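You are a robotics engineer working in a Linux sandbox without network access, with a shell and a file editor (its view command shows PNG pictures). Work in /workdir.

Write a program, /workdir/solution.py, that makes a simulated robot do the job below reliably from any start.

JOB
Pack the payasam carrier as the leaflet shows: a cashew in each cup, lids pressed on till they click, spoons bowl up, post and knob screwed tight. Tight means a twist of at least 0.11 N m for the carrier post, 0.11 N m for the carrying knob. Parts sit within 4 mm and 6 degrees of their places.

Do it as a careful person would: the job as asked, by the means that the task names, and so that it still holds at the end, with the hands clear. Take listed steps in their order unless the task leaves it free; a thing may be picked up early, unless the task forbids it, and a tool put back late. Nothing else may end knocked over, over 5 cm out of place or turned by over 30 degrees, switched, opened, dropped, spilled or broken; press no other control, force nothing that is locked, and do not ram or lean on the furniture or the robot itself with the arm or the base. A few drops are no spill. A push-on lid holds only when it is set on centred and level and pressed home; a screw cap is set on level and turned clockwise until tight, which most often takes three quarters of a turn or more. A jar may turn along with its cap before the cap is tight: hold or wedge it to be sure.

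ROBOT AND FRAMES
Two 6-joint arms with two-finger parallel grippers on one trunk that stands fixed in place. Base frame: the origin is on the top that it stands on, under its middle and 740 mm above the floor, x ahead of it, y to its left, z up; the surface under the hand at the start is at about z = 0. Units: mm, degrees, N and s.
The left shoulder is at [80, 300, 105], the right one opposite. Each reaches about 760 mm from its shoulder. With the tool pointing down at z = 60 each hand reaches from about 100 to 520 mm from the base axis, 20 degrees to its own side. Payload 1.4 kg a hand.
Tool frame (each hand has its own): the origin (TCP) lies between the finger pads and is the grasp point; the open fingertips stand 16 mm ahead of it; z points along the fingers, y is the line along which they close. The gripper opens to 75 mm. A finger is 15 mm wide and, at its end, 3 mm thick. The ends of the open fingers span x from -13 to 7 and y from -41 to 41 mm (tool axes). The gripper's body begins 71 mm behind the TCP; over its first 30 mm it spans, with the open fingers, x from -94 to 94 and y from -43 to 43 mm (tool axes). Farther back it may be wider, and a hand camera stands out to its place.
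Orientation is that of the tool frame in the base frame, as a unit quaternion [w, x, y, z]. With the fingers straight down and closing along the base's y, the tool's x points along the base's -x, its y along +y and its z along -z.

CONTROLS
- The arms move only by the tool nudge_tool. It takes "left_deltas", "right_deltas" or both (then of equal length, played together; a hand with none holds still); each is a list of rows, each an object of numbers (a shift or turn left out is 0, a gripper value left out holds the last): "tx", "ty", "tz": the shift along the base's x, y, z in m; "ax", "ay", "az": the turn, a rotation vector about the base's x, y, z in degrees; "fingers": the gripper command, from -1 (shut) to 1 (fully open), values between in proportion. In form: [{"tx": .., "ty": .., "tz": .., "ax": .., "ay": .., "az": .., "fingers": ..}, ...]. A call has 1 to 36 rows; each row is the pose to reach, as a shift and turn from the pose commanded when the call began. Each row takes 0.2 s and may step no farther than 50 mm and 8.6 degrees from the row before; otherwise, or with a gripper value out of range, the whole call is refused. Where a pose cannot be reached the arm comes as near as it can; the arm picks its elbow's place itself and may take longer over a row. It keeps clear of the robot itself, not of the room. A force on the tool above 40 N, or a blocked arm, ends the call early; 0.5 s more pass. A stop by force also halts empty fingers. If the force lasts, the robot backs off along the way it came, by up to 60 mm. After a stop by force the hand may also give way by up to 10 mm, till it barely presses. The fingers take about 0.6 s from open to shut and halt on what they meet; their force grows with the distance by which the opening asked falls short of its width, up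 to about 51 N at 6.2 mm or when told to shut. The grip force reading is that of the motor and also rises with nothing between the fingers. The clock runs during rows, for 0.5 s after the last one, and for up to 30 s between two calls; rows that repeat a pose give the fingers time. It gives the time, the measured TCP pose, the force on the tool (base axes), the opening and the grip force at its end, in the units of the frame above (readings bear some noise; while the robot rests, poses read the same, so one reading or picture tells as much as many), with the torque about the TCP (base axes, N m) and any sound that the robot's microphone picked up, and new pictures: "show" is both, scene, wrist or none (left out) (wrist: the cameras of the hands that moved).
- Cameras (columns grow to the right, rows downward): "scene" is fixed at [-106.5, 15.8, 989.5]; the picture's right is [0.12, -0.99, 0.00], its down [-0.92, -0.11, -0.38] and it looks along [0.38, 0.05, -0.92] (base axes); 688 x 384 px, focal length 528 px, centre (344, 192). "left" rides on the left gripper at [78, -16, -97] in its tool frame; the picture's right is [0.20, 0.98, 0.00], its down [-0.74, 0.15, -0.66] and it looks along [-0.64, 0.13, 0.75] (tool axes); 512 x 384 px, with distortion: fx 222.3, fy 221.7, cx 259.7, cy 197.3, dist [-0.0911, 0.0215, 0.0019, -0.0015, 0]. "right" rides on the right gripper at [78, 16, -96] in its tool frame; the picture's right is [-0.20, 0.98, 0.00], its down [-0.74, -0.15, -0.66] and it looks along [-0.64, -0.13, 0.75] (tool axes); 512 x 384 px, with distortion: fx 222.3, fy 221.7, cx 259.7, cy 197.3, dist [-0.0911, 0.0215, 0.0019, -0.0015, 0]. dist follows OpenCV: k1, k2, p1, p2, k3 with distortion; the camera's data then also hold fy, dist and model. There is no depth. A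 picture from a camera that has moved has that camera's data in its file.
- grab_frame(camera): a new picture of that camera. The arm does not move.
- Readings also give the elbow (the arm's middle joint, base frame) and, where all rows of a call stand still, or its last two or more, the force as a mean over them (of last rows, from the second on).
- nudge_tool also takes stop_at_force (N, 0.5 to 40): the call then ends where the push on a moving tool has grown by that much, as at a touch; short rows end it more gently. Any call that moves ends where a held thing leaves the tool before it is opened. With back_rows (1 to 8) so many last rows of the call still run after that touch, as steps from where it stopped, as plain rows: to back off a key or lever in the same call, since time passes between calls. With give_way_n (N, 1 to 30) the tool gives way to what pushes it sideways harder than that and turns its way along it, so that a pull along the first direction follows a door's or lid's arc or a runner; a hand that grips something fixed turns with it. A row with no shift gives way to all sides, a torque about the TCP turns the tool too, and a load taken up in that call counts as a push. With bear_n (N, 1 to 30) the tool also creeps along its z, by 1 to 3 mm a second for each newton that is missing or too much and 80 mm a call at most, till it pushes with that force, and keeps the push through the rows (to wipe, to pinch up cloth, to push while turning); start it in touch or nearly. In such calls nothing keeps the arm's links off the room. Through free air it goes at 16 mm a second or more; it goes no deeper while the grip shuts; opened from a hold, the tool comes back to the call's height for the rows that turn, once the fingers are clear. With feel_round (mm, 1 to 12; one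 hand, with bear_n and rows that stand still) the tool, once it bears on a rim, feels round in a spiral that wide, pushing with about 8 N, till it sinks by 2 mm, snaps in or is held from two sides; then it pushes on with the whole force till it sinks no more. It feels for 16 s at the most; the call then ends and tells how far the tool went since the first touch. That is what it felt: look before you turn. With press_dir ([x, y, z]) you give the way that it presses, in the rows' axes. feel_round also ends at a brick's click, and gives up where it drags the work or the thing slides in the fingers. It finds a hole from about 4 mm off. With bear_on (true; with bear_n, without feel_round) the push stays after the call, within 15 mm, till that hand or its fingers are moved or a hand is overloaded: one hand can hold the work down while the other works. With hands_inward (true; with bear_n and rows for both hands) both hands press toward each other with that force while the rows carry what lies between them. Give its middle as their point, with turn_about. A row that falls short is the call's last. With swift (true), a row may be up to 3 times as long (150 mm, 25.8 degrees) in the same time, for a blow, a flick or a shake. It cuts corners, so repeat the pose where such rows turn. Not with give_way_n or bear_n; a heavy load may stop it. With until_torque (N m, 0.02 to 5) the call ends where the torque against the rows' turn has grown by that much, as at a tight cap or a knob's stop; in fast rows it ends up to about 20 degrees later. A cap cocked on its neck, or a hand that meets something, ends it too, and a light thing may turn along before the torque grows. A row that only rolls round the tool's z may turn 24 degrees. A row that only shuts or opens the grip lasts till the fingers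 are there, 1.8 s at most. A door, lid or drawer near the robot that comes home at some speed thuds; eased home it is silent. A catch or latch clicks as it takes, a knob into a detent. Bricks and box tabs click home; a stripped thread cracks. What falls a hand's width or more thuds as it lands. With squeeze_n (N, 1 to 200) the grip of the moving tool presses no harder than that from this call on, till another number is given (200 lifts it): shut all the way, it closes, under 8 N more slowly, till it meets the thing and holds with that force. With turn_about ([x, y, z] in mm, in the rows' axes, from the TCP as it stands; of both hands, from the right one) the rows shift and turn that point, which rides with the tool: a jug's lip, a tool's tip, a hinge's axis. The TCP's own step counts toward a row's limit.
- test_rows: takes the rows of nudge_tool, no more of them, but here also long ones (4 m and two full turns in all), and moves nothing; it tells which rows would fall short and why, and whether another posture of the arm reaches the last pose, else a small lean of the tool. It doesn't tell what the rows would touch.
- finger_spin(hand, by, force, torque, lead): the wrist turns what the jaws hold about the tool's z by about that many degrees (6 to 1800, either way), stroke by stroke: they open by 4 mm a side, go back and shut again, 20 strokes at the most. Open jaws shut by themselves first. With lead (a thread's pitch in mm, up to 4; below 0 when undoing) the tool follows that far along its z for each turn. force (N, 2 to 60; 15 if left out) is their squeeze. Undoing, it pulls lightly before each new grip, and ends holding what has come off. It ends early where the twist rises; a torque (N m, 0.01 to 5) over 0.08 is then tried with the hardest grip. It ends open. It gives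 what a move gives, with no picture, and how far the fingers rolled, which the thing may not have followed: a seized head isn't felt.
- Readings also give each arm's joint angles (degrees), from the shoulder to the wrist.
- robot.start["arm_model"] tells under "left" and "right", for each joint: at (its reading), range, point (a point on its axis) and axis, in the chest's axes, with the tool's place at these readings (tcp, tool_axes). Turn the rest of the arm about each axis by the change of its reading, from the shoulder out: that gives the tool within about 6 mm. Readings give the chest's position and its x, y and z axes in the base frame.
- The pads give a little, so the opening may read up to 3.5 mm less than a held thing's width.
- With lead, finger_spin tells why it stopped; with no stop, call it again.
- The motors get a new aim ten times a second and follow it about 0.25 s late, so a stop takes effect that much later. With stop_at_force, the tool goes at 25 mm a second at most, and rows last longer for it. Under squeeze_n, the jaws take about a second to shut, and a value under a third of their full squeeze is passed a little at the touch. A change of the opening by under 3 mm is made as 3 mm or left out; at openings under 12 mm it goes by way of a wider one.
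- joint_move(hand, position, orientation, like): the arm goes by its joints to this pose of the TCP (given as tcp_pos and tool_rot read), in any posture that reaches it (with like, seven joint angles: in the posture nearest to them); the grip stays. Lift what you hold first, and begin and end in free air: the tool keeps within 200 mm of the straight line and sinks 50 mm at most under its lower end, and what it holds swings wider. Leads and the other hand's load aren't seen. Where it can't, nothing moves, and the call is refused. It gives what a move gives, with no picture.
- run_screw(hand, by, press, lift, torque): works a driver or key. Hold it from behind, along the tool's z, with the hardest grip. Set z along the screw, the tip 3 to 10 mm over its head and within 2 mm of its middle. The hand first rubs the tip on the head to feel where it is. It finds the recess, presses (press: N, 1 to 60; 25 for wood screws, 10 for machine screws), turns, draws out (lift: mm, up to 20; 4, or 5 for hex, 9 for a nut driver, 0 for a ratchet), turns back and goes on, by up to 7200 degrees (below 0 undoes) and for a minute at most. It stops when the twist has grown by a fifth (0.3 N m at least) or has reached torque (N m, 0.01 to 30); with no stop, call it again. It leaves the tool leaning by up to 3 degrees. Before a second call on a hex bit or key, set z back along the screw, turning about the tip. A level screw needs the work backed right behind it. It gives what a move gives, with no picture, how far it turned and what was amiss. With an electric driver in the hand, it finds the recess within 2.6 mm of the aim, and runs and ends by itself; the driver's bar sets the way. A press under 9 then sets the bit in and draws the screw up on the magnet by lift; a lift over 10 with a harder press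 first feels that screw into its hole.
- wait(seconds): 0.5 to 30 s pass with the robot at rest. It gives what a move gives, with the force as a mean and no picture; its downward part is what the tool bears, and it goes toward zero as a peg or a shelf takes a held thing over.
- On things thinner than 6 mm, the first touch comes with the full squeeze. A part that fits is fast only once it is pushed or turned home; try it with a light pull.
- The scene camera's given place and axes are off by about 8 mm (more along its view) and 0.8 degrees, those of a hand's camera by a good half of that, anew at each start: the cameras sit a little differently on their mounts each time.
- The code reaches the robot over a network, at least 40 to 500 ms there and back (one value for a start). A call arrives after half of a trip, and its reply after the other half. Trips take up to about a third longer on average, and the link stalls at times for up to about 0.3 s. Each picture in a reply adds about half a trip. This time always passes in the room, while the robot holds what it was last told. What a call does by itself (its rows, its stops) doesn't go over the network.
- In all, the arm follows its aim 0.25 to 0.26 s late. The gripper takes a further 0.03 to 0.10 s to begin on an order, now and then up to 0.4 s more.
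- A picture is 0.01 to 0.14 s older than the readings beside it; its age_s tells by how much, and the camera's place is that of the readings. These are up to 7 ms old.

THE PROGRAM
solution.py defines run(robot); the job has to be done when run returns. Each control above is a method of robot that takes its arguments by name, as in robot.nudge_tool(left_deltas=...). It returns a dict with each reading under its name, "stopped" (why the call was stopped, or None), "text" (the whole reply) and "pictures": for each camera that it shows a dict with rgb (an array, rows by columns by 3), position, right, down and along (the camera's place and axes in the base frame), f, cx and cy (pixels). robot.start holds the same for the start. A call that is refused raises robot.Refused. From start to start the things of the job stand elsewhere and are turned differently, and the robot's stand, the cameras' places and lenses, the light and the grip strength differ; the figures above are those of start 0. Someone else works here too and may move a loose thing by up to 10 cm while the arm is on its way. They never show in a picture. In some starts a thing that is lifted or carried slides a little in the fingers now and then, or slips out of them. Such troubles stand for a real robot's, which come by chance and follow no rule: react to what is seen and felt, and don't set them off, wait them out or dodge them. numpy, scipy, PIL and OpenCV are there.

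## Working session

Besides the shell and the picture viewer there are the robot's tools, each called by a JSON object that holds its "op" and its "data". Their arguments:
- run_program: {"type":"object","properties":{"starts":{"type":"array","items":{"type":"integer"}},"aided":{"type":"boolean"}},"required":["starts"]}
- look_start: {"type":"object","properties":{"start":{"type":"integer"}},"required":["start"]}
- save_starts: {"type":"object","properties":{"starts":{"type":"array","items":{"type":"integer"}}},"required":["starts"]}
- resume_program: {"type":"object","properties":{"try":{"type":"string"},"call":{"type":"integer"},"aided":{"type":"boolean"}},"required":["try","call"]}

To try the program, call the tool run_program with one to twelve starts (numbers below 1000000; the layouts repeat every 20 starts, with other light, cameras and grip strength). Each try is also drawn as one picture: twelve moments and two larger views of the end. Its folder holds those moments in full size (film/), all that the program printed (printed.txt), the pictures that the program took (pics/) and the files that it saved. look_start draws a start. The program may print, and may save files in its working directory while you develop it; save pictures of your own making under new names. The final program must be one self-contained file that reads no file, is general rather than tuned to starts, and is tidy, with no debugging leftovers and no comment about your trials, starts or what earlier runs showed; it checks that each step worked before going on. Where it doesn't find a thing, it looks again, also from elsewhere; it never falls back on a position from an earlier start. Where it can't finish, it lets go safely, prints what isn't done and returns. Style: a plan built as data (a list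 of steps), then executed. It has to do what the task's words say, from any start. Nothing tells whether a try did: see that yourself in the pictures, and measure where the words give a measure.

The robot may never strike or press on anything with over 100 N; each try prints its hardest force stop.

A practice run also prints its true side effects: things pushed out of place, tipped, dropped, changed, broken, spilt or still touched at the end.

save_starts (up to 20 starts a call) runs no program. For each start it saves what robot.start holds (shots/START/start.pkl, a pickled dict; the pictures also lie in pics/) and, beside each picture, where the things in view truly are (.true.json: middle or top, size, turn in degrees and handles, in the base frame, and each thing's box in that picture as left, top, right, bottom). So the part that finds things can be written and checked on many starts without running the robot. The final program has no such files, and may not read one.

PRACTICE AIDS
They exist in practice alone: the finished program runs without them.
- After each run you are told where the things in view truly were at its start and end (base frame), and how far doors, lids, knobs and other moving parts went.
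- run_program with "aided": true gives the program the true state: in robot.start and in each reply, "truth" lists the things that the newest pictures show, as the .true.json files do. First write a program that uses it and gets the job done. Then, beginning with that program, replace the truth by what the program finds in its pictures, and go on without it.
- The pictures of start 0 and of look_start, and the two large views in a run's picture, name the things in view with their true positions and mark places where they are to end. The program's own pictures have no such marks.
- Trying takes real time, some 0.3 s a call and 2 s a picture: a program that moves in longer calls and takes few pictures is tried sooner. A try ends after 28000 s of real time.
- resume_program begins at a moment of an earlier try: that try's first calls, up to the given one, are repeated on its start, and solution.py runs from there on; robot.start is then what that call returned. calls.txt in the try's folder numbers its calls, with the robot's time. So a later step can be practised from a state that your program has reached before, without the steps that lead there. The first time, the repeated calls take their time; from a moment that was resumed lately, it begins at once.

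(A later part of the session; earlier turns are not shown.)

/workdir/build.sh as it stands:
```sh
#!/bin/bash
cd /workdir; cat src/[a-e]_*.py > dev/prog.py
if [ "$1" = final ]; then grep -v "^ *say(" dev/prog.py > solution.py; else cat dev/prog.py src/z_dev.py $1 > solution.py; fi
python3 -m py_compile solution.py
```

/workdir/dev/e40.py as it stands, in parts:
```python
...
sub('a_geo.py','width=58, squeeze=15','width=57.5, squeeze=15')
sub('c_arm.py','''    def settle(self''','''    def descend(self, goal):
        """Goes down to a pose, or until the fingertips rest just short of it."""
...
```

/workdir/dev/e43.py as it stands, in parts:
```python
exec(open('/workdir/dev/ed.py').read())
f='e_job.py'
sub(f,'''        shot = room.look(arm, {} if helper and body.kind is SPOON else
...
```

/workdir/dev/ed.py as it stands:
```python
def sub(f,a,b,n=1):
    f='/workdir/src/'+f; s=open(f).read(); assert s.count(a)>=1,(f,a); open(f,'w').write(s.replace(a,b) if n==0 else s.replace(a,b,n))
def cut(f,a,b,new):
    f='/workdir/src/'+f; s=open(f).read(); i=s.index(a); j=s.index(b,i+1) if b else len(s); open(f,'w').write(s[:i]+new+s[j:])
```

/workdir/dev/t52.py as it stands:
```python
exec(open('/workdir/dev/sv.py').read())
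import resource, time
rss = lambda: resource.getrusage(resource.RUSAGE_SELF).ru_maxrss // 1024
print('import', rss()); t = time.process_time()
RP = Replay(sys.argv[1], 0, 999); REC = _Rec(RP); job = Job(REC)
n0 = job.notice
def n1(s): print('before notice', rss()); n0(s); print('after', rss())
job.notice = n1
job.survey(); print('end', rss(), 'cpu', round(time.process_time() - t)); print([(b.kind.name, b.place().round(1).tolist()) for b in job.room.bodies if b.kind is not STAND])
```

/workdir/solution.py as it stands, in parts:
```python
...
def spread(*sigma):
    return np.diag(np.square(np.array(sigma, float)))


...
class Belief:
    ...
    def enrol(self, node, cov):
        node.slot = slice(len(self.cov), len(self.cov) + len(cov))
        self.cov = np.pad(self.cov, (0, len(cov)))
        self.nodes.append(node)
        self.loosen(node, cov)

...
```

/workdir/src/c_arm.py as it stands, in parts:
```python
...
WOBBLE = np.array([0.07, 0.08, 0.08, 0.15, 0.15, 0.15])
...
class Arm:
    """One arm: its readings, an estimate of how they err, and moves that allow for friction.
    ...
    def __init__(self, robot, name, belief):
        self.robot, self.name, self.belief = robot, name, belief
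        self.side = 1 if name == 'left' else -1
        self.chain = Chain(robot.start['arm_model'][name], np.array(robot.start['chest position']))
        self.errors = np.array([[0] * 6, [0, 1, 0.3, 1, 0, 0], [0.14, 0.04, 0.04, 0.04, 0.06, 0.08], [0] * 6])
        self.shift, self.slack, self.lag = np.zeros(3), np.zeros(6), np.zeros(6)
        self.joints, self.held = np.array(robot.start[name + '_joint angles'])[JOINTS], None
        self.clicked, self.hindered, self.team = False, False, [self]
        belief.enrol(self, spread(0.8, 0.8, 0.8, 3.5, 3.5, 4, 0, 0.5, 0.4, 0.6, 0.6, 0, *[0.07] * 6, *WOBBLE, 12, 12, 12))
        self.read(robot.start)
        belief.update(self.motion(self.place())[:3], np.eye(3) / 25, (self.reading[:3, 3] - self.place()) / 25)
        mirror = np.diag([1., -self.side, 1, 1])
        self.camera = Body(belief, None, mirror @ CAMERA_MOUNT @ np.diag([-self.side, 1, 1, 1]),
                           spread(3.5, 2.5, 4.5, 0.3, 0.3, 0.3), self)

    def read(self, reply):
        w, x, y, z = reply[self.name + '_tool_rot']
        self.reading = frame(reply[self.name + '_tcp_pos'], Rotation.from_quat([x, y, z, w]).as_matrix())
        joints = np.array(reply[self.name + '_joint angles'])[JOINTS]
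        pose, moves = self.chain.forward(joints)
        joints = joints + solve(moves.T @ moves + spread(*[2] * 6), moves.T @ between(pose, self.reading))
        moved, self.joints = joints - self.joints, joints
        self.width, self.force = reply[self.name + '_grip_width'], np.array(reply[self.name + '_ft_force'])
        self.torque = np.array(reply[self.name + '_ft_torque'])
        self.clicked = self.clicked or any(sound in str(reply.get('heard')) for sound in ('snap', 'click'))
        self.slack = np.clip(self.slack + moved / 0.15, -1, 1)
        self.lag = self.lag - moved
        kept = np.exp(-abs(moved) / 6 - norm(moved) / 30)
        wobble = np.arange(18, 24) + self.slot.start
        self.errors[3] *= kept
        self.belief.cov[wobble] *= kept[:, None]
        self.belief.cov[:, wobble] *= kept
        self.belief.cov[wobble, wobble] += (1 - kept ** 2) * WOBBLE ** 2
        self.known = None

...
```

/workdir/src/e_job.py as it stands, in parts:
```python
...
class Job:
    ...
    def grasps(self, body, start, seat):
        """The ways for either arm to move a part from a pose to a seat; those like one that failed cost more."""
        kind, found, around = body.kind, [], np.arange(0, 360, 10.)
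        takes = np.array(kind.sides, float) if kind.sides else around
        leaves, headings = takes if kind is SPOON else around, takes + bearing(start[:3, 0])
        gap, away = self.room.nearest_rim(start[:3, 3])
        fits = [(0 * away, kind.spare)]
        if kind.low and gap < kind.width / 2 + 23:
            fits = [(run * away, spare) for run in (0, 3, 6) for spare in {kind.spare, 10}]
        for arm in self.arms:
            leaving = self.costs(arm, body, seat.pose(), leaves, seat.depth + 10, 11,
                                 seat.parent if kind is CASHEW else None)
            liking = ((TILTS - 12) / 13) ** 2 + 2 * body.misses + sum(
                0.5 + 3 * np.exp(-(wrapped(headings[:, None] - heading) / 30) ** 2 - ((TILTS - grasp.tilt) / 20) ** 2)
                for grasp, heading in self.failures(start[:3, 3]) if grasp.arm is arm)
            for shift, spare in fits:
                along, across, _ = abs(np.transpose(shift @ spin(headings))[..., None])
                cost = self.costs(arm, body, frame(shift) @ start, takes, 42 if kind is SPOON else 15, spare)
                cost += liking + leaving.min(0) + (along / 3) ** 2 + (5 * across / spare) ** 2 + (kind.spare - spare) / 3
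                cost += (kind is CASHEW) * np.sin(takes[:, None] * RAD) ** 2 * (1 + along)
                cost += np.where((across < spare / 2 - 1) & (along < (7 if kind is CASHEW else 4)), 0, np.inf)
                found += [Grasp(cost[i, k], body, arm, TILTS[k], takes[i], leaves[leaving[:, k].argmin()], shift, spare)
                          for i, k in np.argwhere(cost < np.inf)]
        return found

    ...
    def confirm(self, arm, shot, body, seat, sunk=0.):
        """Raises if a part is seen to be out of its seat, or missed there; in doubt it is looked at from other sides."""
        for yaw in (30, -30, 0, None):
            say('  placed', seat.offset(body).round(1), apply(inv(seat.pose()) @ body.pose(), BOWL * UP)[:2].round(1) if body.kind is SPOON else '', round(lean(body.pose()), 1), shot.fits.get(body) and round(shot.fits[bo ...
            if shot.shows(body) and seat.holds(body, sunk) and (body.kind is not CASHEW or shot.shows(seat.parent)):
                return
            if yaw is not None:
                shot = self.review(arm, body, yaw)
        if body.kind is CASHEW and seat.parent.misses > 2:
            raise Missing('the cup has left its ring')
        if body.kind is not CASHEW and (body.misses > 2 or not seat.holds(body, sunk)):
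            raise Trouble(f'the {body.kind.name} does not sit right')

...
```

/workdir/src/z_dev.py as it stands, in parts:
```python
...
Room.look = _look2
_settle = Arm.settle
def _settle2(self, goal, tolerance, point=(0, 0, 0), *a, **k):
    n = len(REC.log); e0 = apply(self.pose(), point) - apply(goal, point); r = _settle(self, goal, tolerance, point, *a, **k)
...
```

```bash
cd /workdir && python3 - <<'E'
exec(open('dev/ed.py').read())
sub('c_arm.py','''        self.width, self.force = reply[self.name + '_grip_width'], np.array(reply[self.name + '_ft_force'])
        self.torque = np.array(reply[self.name + '_ft_torque'])
''','''        self.width = reply[self.name + '_grip_width']
''')
sub('c_arm.py','''        belief.enrol(self, spread(0.8, 0.8, 0.8, 3.5, 3.5, 4, 0, 0.5, 0.4, 0.6, 0.6, 0, *[0.07] * 6, *WOBBLE, 12, 12, 12))
''','''        offset, sag, play, shift = (0.8, 0.8, 0.8, 3.5, 3.5, 4), (0, 0.5, 0.4, 0.6, 0.6, 0), [0.07] * 6, [12] * 3
        belief.enrol(self, spread(*offset, *sag, *play, *WOBBLE, *shift))
''')
sub('e_job.py','''                cost += liking + leaving.min(0) + (along / 3) ** 2 + (5 * across / spare) ** 2 + (kind.spare - spare) / 3
''','''                cost += liking + leaving.min(0)
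                cost += (along / 3) ** 2 + (5 * across / spare) ** 2 + (kind.spare - spare) / 3
''')
sub('e_job.py','''"""Raises if a part is seen to be out of its seat, or missed there; in doubt it is looked at from other sides."""''','''"""Raises if a part is seen out of its seat, or missed there; in doubt it is looked at from other sides."""''')
sub('z_dev.py','_settle = Arm.settle\n','''_read = Arm.read
def _read2(self, reply):
    self.force, self.torque = (np.array(reply[self.name + k]) for k in ('_ft_force', '_ft_torque')); _read(self, reply)
Arm.read = _read2
_settle = Arm.settle
''')
E
./build.sh && OMP_NUM_THREADS=1 python3 dev/t52.py 046_start209 | cut -c1-200; ./build.sh final && awk 'length>120{print FNR": "length}' solution.py; grep -n "\.force\|\.torque" solution.py; cp solution.py dev/final1.py; md5sum solution.py
```

```text
import 88
before notice 251
after 312
before notice 318
after 318
before notice 352
after 352
end 352 cpu 26
[('carrier', [309.8, -178.7, -0.0]), ('plate', [258.0, -531.9, 4.3]), ('cup', [265.8, -26.5, 4.3]), ('cup', [371.6, -9.4, 4.0]), ('cup', [263.1, 82.2, 4.1]), ('cup', [405.0, 65.0, 4.0]), ('lid', [335.
9fcbdcb0afd68eb4d1a1406ccbabbc93  solution.py
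```

{"op": "run_program", "data": {"starts": [100,103,106,111,114,117]}}

```text
start 100: the program ran to its end; ended at 1306 s after 913 calls; force stops 0; side effects: none; picture: runs/047_start100/film.png
truly, at the start (base frame, mm): carrier base middle [315.0, 70.0, 22.0], turned -90.0 degrees; payasam cup middle [228.0, 220.0, 32.0], turned -132.0 degrees; fried cashew middle [232.0, 426.0, 9.0], turned 93.0 degrees; payasam spoon middle [414.0, -90.0, 56.0], turned -90.0 degrees; payasam cup middle [231.0, 319.0, 32.0], turned 126.0 degrees; fried cashew middle [300.0, 354.0, 9.0], turned -56.0 degrees; payasam spoon middle [414.0, -140.0, 56.0], turned -90.0 degrees; payasam cup middle [406.0, 261.0, 32.0], turned -168.0 degrees; fried cashew middle [306.0, 434.0, 9.0], turned 56.0 degrees; payasam spoon middle [414.0, -190.0, 56.0], turned -90.0 degrees; payasam cup middle [364.0, 337.0, 32.0], turned 93.0 degrees; fried cashew middle [313.0, 249.0, 9.0], turned 26.0 degrees; payasam spoon middle [414.0, -240.0, 56.0], turned -90.0 degrees; keeper plate middle [265.0, -283.0, 10.0], turned 90.0 degrees; thick washer middle [368.0, -262.0, 8.0], turned -164.0 degrees; cup lid middle [253.0, -95.0, 10.0], turned 90.0 degrees
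truly, at the end (base frame, mm): carrier base middle [315.0, 70.0, 22.0], turned -90.0 degrees; payasam cup middle [275.0, 111.0, 35.0], turned -172.0 degrees; payasam spoon middle [414.0, -90.0, 56.0], turned -90.0 degrees; payasam cup middle [273.0, 31.0, 35.0], turned 7.0 degrees; payasam spoon middle [414.0, -140.0, 56.0], turned -90.0 degrees; payasam spoon middle [414.0, -190.0, 56.0], turned -90.0 degrees; payasam cup middle [355.0, 112.0, 35.0], turned 74.0 degrees; payasam spoon middle [415.0, -240.0, 55.0], turned -91.0 degrees; keeper plate middle [314.0, 70.0, 74.0], turned 139.0 degrees; thick washer middle [315.0, 70.0, 84.0], turned -79.0 degrees; cup lid middle [355.0, 112.0, 60.0], turned 122.0 degrees; cup lid middle [355.0, 30.0, 60.0], turned 109.0 degrees; cup lid middle [273.0, 31.0, 60.0], turned 140.0 degrees; cup lid middle [275.0, 111.0, 60.0], turned 119.0 degrees; carrier post middle [315.0, 70.0, 53.0], turned 142.0 degrees; carrying knob middle [358.0, -307.0, 25.0], turned 90.0 degrees
washer on the post: the right arm was stopped: stopped in row 4 (right hand): the held thing left the tool; the commanded pose is now the measured one
washer on the post: no washer was found
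Not done: washer on the post; knob screwed on the post; spoon in tube 1; spoon in tube 2; spoon in tube 3; spoon in tube 4

start 103: the program ran to its end; ended at 1823 s after 1222 calls; force stops 0; side effects: none; picture: runs/047_start103/film.png
truly, at the start (base frame, mm): carrier base middle [265.0, 20.0, 22.0], turned -90.0 degrees; payasam cup middle [238.0, 165.0, 32.0], turned 67.0 degrees; fried cashew middle [197.0, 375.0, 9.0], turned 90.0 degrees; payasam spoon middle [364.0, -140.0, 56.0], turned -90.0 degrees; payasam cup middle [235.0, 263.0, 32.0], turned -178.0 degrees; fried cashew middle [327.0, 333.0, 9.0], turned -21.0 degrees; payasam spoon middle [364.0, -190.0, 56.0], turned -90.0 degrees; payasam cup middle [325.0, 190.0, 32.0], turned 90.0 degrees; fried cashew middle [273.0, 401.0, 9.0], turned 135.0 degrees; payasam spoon middle [364.0, -240.0, 56.0], turned -90.0 degrees; payasam cup middle [325.0, 280.0, 32.0], turned 90.0 degrees; fried cashew middle [224.0, 325.0, 9.0], turned -7.0 degrees; payasam spoon middle [364.0, -290.0, 56.0], turned -90.0 degrees; keeper plate middle [215.0, -333.0, 10.0], turned 90.0 degrees; thick washer middle [300.0, -298.0, 8.0], turned 90.0 degrees; cup lid middle [203.0, -145.0, 10.0], turned 90.0 degrees
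truly, at the end (base frame, mm): carrier base middle [265.0, 20.0, 22.0], turned -90.0 degrees; payasam cup middle [306.0, 60.0, 35.0], turned 56.0 degrees; payasam spoon middle [189.0, 20.0, 59.0], turned -91.0 degrees; payasam cup middle [224.0, -19.0, 35.0], turned 92.0 degrees; payasam spoon middle [268.0, -58.0, 59.0], turned -92.0 degrees; payasam spoon middle [267.0, 98.0, 59.0], turned -89.0 degrees; payasam cup middle [224.0, 62.0, 35.0], turned 30.0 degrees; payasam spoon middle [346.0, 20.0, 59.0], turned -89.0 degrees; keeper plate middle [265.0, 20.0, 74.0], turned -159.0 degrees; thick washer middle [265.0, 21.0, 84.0], turned 162.0 degrees; cup lid middle [224.0, -19.0, 60.0], turned 101.0 degrees; cup lid middle [224.0, 62.0, 60.0], turned 172.0 degrees; cup lid middle [306.0, 60.0, 60.0], turned 131.0 degrees; cup lid middle [305.0, -20.0, 60.0], turned 121.0 degrees; carrying knob middle [265.0, 20.0, 108.0], turned 147.0 degrees; teal tray middle [275.0, 285.0, 6.0], turned -90.0 degrees
cashew in cup 1: the fingers closed to 0.0 mm on the cashew
spoon in tube 3: the spoon does not sit right
The carrier is packed.

start 106: the program ran to its end; ended at 1845 s after 1236 calls; force stops 0; side effects: none; picture: runs/047_start106/film.png
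truly, at the start (base frame, mm): carrier base middle [328.0, 24.0, 22.0], turned -92.0 degrees; fried cashew middle [247.0, 375.0, 9.0], turned 90.0 degrees; payasam spoon middle [414.0, -140.0, 56.0], turned -90.0 degrees; payasam cup middle [299.0, 264.0, 32.0], turned -161.0 degrees; fried cashew middle [326.0, 340.0, 9.0], turned 7.0 degrees; payasam spoon middle [414.0, -190.0, 56.0], turned -90.0 degrees; payasam cup middle [401.0, 183.0, 32.0], turned 158.0 degrees; fried cashew middle [291.0, 324.0, 9.0], turned 83.0 degrees; payasam spoon middle [414.0, -240.0, 56.0], turned -90.0 degrees; payasam cup middle [412.0, 267.0, 32.0], turned 9.0 degrees; fried cashew middle [287.0, 402.0, 9.0], turned -98.0 degrees; payasam spoon middle [414.0, -290.0, 56.0], turned -90.0 degrees; keeper plate middle [265.0, -333.0, 10.0], turned 90.0 degrees; thick washer middle [350.0, -298.0, 8.0], turned 90.0 degrees; cup lid middle [253.0, -145.0, 10.0], turned 90.0 degrees; cup lid middle [253.0, -230.0, 10.0], turned 90.0 degrees
truly, at the end (base frame, mm): carrier base middle [328.0, 23.0, 22.0], turned -92.0 degrees; payasam cup middle [291.0, 65.0, 35.0], turned 87.0 degrees; payasam spoon middle [328.0, -55.0, 59.0], turned -95.0 degrees; payasam cup middle [369.0, 63.0, 35.0], turned -162.0 degrees; payasam spoon middle [252.0, 26.0, 59.0], turned -91.0 degrees; payasam cup middle [286.0, -15.0, 35.0], turned 86.0 degrees; payasam spoon middle [335.0, 101.0, 59.0], turned -92.0 degrees; payasam cup middle [367.0, -17.0, 35.0], turned -23.0 degrees; payasam spoon middle [408.0, 20.0, 59.0], turned -87.0 degrees; keeper plate middle [328.0, 24.0, 74.0], turned 148.0 degrees; thick washer middle [328.0, 23.0, 84.0], turned 152.0 degrees; cup lid middle [367.0, -17.0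, 60.0], turned 81.0 degrees; cup lid middle [369.0, 63.0, 60.0], turned 118.0 degrees; cup lid middle [286.0, -15.0, 60.0], turned 47.0 degrees; cup lid middle [291.0, 65.0, 60.0], turned 156.0 degrees; carrying knob middle [328.0, 23.0, 108.0], turned 131.0 degrees
cup 2 in its ring: the left arm was stopped: stopped in row 6 (left hand): the held thing left the tool; the commanded pose is now the measured one
spoon in tube 1: the spoon does not sit right
The carrier is packed.

start 111: the program ran to its end; ended at 2113 s after 1299 calls; force stops 0; side effects: none; picture: runs/047_start111/film.png
truly, at the start (base frame, mm): carrier base middle [315.0, 70.0, 22.0], turned -90.0 degrees; payasam cup middle [230.0, 226.0, 32.0], turned 173.0 degrees; fried cashew middle [247.0, 425.0, 9.0], turned 90.0 degrees; payasam spoon middle [414.0, -90.0, 56.0], turned -90.0 degrees; payasam cup middle [335.0, 454.0, 32.0], turned -41.0 degrees; fried cashew middle [321.0, 338.0, 9.0], turned 43.0 degrees; payasam spoon middle [414.0, -140.0, 56.0], turned -90.0 degrees; payasam cup middle [375.0, 240.0, 32.0], turned 90.0 degrees; fried cashew middle [193.0, 362.0, 5.0], turned -154.0 degrees; payasam spoon middle [414.0, -190.0, 56.0], turned -90.0 degrees; payasam cup middle [382.0, 353.0, 32.0], turned 170.0 degrees; fried cashew middle [437.0, 170.0, 5.0], turned 88.0 degrees; payasam spoon middle [414.0, -240.0, 56.0], turned -90.0 degrees; keeper plate middle [265.0, -283.0, 10.0], turned 90.0 degrees; thick washer middle [350.0, -248.0, 8.0], turned 90.0 degrees; cup lid middle [253.0, -95.0, 10.0], turned 90.0 degrees
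truly, at the end (base frame, mm): carrier base middle [315.0, 70.0, 22.0], turned -90.0 degrees; payasam cup middle [273.0, 31.0, 35.0], turned 93.0 degrees; payasam spoon middle [317.0, 148.0, 59.0], turned -90.0 degrees; payasam cup middle [355.0, 31.0, 35.0], turned -111.0 degrees; payasam spoon middle [317.0, -8.0, 59.0], turned -89.0 degrees; payasam cup middle [273.0, 111.0, 35.0], turned 61.0 degrees; payasam spoon middle [240.0, 70.0, 59.0], turned -92.0 degrees; payasam cup middle [355.0, 110.0, 35.0], turned 151.0 degrees; payasam spoon middle [396.0, 70.0, 59.0], turned -93.0 degrees; keeper plate middle [314.0, 70.0, 74.0], turned 140.0 degrees; thick washer middle [314.0, 69.0, 84.0], turned 95.0 degrees; cup lid middle [355.0, 110.0, 60.0], turned 85.0 degrees; cup lid middle [355.0, 31.0, 60.0], turned 109.0 degrees; cup lid middle [273.0, 111.0, 60.0], turned 142.0 degrees; cup lid middle [273.0, 31.0, 60.0], turned -28.0 degrees; carrying knob middle [315.0, 70.0, 108.0], turned 130.0 degrees
washer on the post: the washer is not where it was
washer on the post: the right arm was stopped: stopped in row 7 (right hand): the held thing left the tool; the commanded pose is now the measured one
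spoon in tube 4: the spoon does not sit right
The carrier is packed.

start 114: the program ran to its end; ended at 2139 s after 1131 calls; force stops 0; side effects: none; picture: runs/047_start114/film.png
truly, at the start (base frame, mm): carrier base middle [324.0, 64.0, 22.0], turned -89.0 degrees; payasam cup middle [243.0, 244.0, 32.0], turned -15.0 degrees; fried cashew middle [247.0, 425.0, 9.0], turned 90.0 degrees; payasam spoon middle [414.0, -90.0, 56.0], turned -90.0 degrees; payasam cup middle [265.0, 330.0, 32.0], turned 90.0 degrees; fried cashew middle [289.0, 385.0, 9.0], turned 32.0 degrees; payasam spoon middle [414.0, -140.0, 56.0], turned -90.0 degrees; payasam cup middle [357.0, 218.0, 32.0], turned 133.0 degrees; fried cashew middle [426.0, 295.0, 9.0], turned 93.0 degrees; payasam spoon middle [414.0, -190.0, 56.0], turned -90.0 degrees; payasam cup middle [375.0, 330.0, 32.0], turned 90.0 degrees; fried cashew middle [351.0, 452.0, 9.0], turned 141.0 degrees; payasam spoon middle [414.0, -240.0, 56.0], turned -90.0 degrees; keeper plate middle [265.0, -283.0, 10.0], turned 90.0 degrees; thick washer middle [350.0, -248.0, 8.0], turned 90.0 degrees; cup lid middle [253.0, -95.0, 10.0], turned 90.0 degrees
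truly, at the end (base frame, mm): carrier base middle [324.0, 64.0, 22.0], turned -89.0 degrees; payasam cup middle [283.0, 23.0, 35.0], turned -93.0 degrees; payasam spoon middle [325.0, 142.0, 59.0], turned -85.0 degrees; payasam cup middle [362.0, 105.0, 35.0], turned 71.0 degrees; payasam spoon middle [329.0, -14.0, 59.0], turned -90.0 degrees; payasam cup middle [283.0, 103.0, 35.0], turned 114.0 degrees; payasam spoon middle [249.0, 62.0, 59.0], turned -89.0 degrees; payasam cup middle [365.0, 24.0, 35.0], turned 42.0 degrees; payasam spoon middle [405.0, 65.0, 59.0], turned -87.0 degrees; keeper plate middle [324.0, 63.0, 74.0], turned 140.0 degrees; thick washer middle [323.0, 64.0, 84.0], turned 137.0 degrees; cup lid middle [362.0, 105.0, 60.0], turned 91.0 degrees; cup lid middle [365.0, 24.0, 60.0], turned 114.0 degrees; cup lid middle [283.0, 23.0, 60.0], turned 132.0 degrees; cup lid middle [283.0, 103.0, 60.0], turned 153.0 degrees; carrier post middle [324.0, 64.0, 53.0], turned 142.0 degrees
spoon in tube 3: the spoon does not sit right
The carrier is packed.

start 117: the program ran to its end; ended at 2108 s after 1191 calls; force stops 0; side effects: none; picture: runs/047_start117/film.png
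truly, at the start (base frame, mm): carrier base middle [266.0, 26.0, 22.0], turned -89.0 degrees; payasam cup middle [205.0, 209.0, 32.0], turned 90.0 degrees; fried cashew middle [197.0, 375.0, 9.0], turned 90.0 degrees; payasam spoon middle [364.0, -140.0, 56.0], turned -90.0 degrees; payasam cup middle [252.0, 313.0, 32.0], turned -21.0 degrees; payasam spoon middle [364.0, -190.0, 56.0], turned -90.0 degrees; payasam spoon middle [364.0, -240.0, 56.0], turned -90.0 degrees; payasam cup middle [359.0, 311.0, 32.0], turned -9.0 degrees; fried cashew middle [375.0, 391.0, 9.0], turned 11.0 degrees; payasam spoon middle [364.0, -290.0, 56.0], turned -90.0 degrees; keeper plate middle [215.0, -333.0, 10.0], turned 90.0 degrees; thick washer middle [289.0, -290.0, 8.0], turned 174.0 degrees; cup lid middle [203.0, -145.0, 10.0], turned 90.0 degrees; cup lid middle [203.0, -230.0, 10.0], turned 90.0 degrees; cup lid middle [287.0, -145.0, 10.0], turned 90.0 degrees; cup lid middle [287.0, -230.0, 10.0], turned 90.0 degrees
truly, at the end (base frame, mm): carrier base middle [266.0, 26.0, 22.0], turned -89.0 degrees; payasam cup middle [226.0, -14.0, 35.0], turned 11.0 degrees; payasam spoon middle [191.0, 24.0, 59.0], turned -89.0 degrees; payasam cup middle [225.0, 67.0, 35.0], turned -91.0 degrees; payasam spoon middle [270.0, -52.0, 59.0], turned -90.0 degrees; payasam cup middle [306.0, 67.0, 35.0], turned 55.0 degrees; payasam spoon middle [267.0, 104.0, 59.0], turned -88.0 degrees; payasam spoon middle [348.0, 27.0, 59.0], turned -90.0 degrees; keeper plate middle [266.0, 26.0, 74.0], turned -161.0 degrees; thick washer middle [266.0, 26.0, 84.0], turned -144.0 degrees; cup lid middle [306.0, -13.0, 60.0], turned 92.0 degrees; cup lid middle [225.0, 67.0, 60.0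], turned 170.0 degrees; cup lid middle [306.0, 67.0, 60.0], turned 132.0 degrees; cup lid middle [226.0, -14.0, 60.0], turned 155.0 degrees; carrying knob middle [266.0, 26.0, 108.0], turned 148.0 degrees; teal tray middle [276.0, 285.0, 6.0], turned -90.0 degrees
lid pressed on cup 4: the lid is not where it was
The carrier is packed.
```

```bash
cd /workdir; for s in 100 106 111; do echo == $s; grep -n -B7 -A5 "left the tool" runs/047_start$s/calls.txt | cut -c1-200; done; ls runs/047_start100 runs/047_start100/pics | head -20; head -5 runs/047_start100/calls.txt; tail -3 runs/047_start100/calls.txt
```

```text
== 100
== 106
== 111
runs/047_start100:
calls.txt
film
film.png
pics
printed.txt
solution.py

runs/047_start100/pics:
000_left.json
000_left.png
000_right.json
000_right.png
000_scene.json
000_scene.png
003_left.json
003_left.png
007_left.json
007_left.png
010_left.json
1 3.3 s nudge_tool
2 4.1 s nudge_tool
3 4.3 s grab_frame
4 5.7 s nudge_tool
5 6.6 s nudge_tool
911 1302.0 s nudge_tool
912 1302.9 s nudge_tool
913 1305.9 s nudge_tool
```

View /workdir/runs/047_start100/film.png

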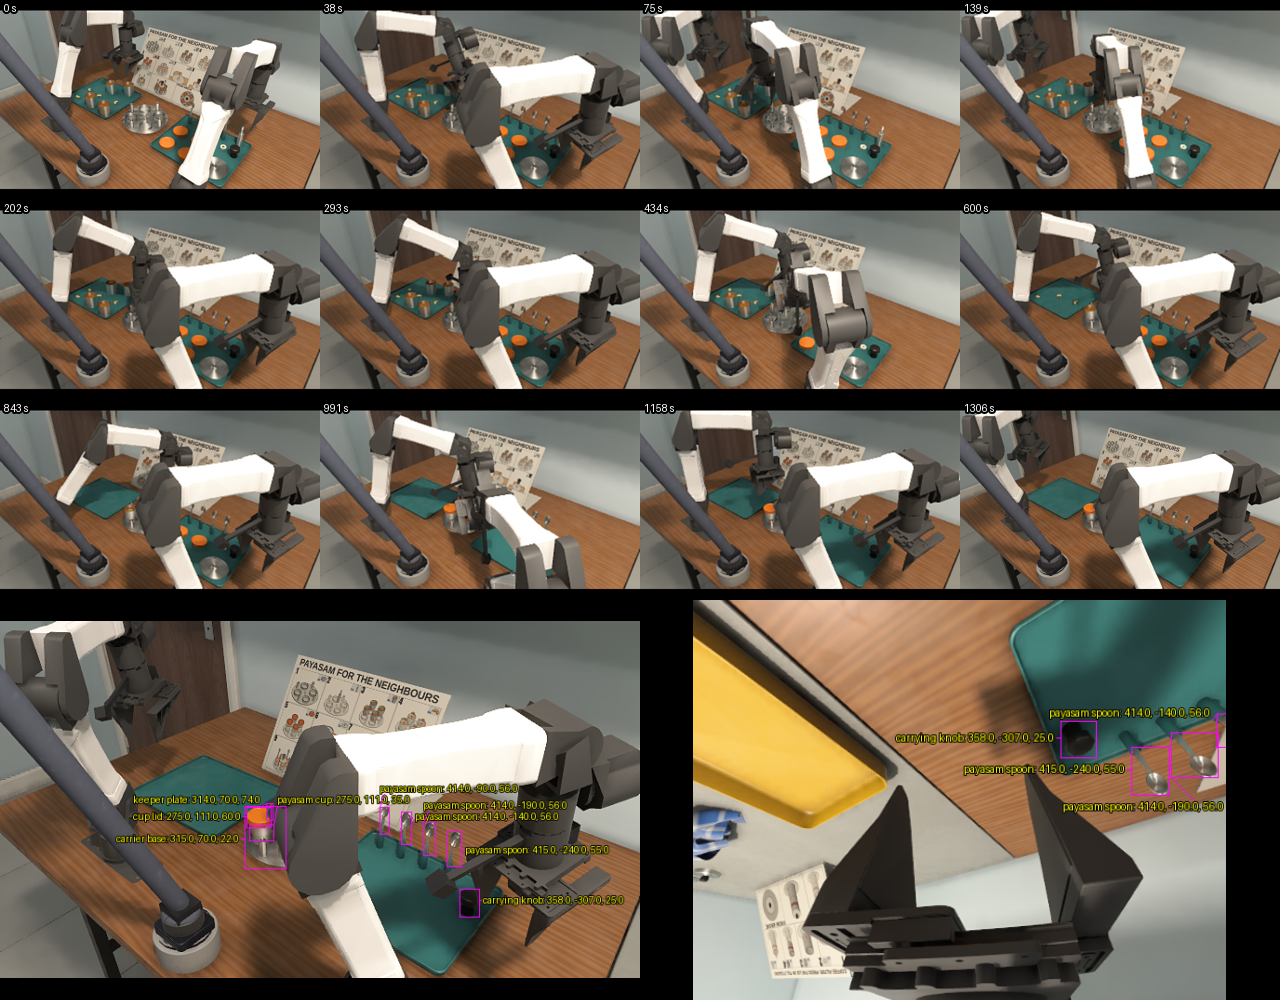

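```bash
cd /workdir && awk '$1>=725 && $1<=780 {printf "%s:%s%s ", $1, $2, substr($4,1,1)}' runs/047_start100/calls.txt; echo; ls runs/047_start100/pics | grep png | awk -F_ '$1>=715 && $1<=785' | tr '\n' ' '; ls runs/047_start100/pics | grep png | tail -3; cat dev/mont.py | head -20
```

```text
725:1069.8n 726:1070.6n 727:1070.8g 728:1071.8n 729:1072.6n 730:1073.4n 731:1074.8n 732:1075.7n 733:1076.5n 734:1078.5n 735:1079.3n 736:1080.4n 737:1080.5g 738:1085.6n 739:1085.7g 740:1091.2n 741:1091.4g 742:1091.7g 743:1093.2n 744:1094.3n 745:1094.4g 746:1094.7g 747:1095.8n 748:1096.6n 749:1097.4n 750:1098.8n 751:1103.3n 752:1103.4g 753:1103.7g 754:1104.9n 755:1105.8n 756:1105.9g 757:1106.2g 758:1107.2n 759:1108.0n 760:1109.7n 761:1110.5n 762:1111.7n 763:1112.5n 764:1113.5n 765:1115.0n 766:1119.9n 767:1122.3n 768:1122.5g 769:1125.1n 770:1125.2g 771:1127.8n 772:1128.0g 773:1131.7n 774:1135.6n 775:1135.7g 776:1137.4n 777:1137.5g 778:1139.3n 779:1139.4g 780:1140.9n 
718_left.png 721_left.png 735_right.png 739_right.png 742_right.png 747_right.png 749_right.png 751_right.png 752_left.png 754_right.png 756_left.png 763_right.png 764_left.png 766_right.png 767_left.png 771_right.png 774_right.png 779_right.png 960_left.png
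962_left.png
964_left.png
import sys,cv2,numpy as np,glob,os
def mont(files,out,cols=3,scale=1,rot=True):
    ims=[]
    for f in files:
        im=cv2.imread(f) if isinstance(f,str) else f
        if rot and im.shape[1]==512: im=im[::-1,::-1]
        im=cv2.resize(im,None,fx=scale,fy=scale,interpolation=cv2.INTER_CUBIC if scale>1 else cv2.INTER_AREA) if scale!=1 else im.copy()
        if isinstance(f,str): cv2.putText(im,os.path.basename(f)[:-4],(5,18),0,.6,(0,0,255),2)
        ims.append(im)
    H=max(i.shape[0] for i in ims);W=max(i.shape[1] for i in ims)
    ims=[cv2.copyMakeBorder(i,0,H-i.shape[0],0,W-i.shape[1],0) for i in ims]
    while len(ims)%cols: ims.append(np.zeros_like(ims[0]))
    cv2.imwrite(out,np.vstack([np.hstack(ims[i:i+cols]) for i in range(0,len(ims),cols)]))
if __name__=='__main__':
    d=sys.argv[1]; cols=int(sys.argv[2]); sc=float(sys.argv[3])
    fs=[]
    for a in sys.argv[4:]: fs+=sorted(glob.glob(f'{d}/pics/{a}*.png'))
    mont(fs,'v/m.png',cols,sc)
```

```bash
cd /workdir; ls; wc -l src/*.py solution.py; cat build.sh
```

```text
__pycache__
build.sh
dev
kin0.py
pics
runs
shots
solution.py
src
src_bak1
src_bak2
src_bak3
src_bak4
src_bak5
src_bak6
src_bak7
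src_bak8
start0
v
   303 src/a_geo.py
   233 src/b_see.py
   263 src/c_arm.py
   327 src/d_room.py
   867 src/e_job.py
   106 src/z_dev.py
  1972 solution.py
  4071 total
#!/bin/bash
cd /workdir; cat src/[a-e]_*.py > dev/prog.py
if [ "$1" = final ]; then grep -v "^ *say(" dev/prog.py > solution.py; else cat dev/prog.py src/z_dev.py $1 > solution.py; fi
python3 -m py_compile solution.py
```

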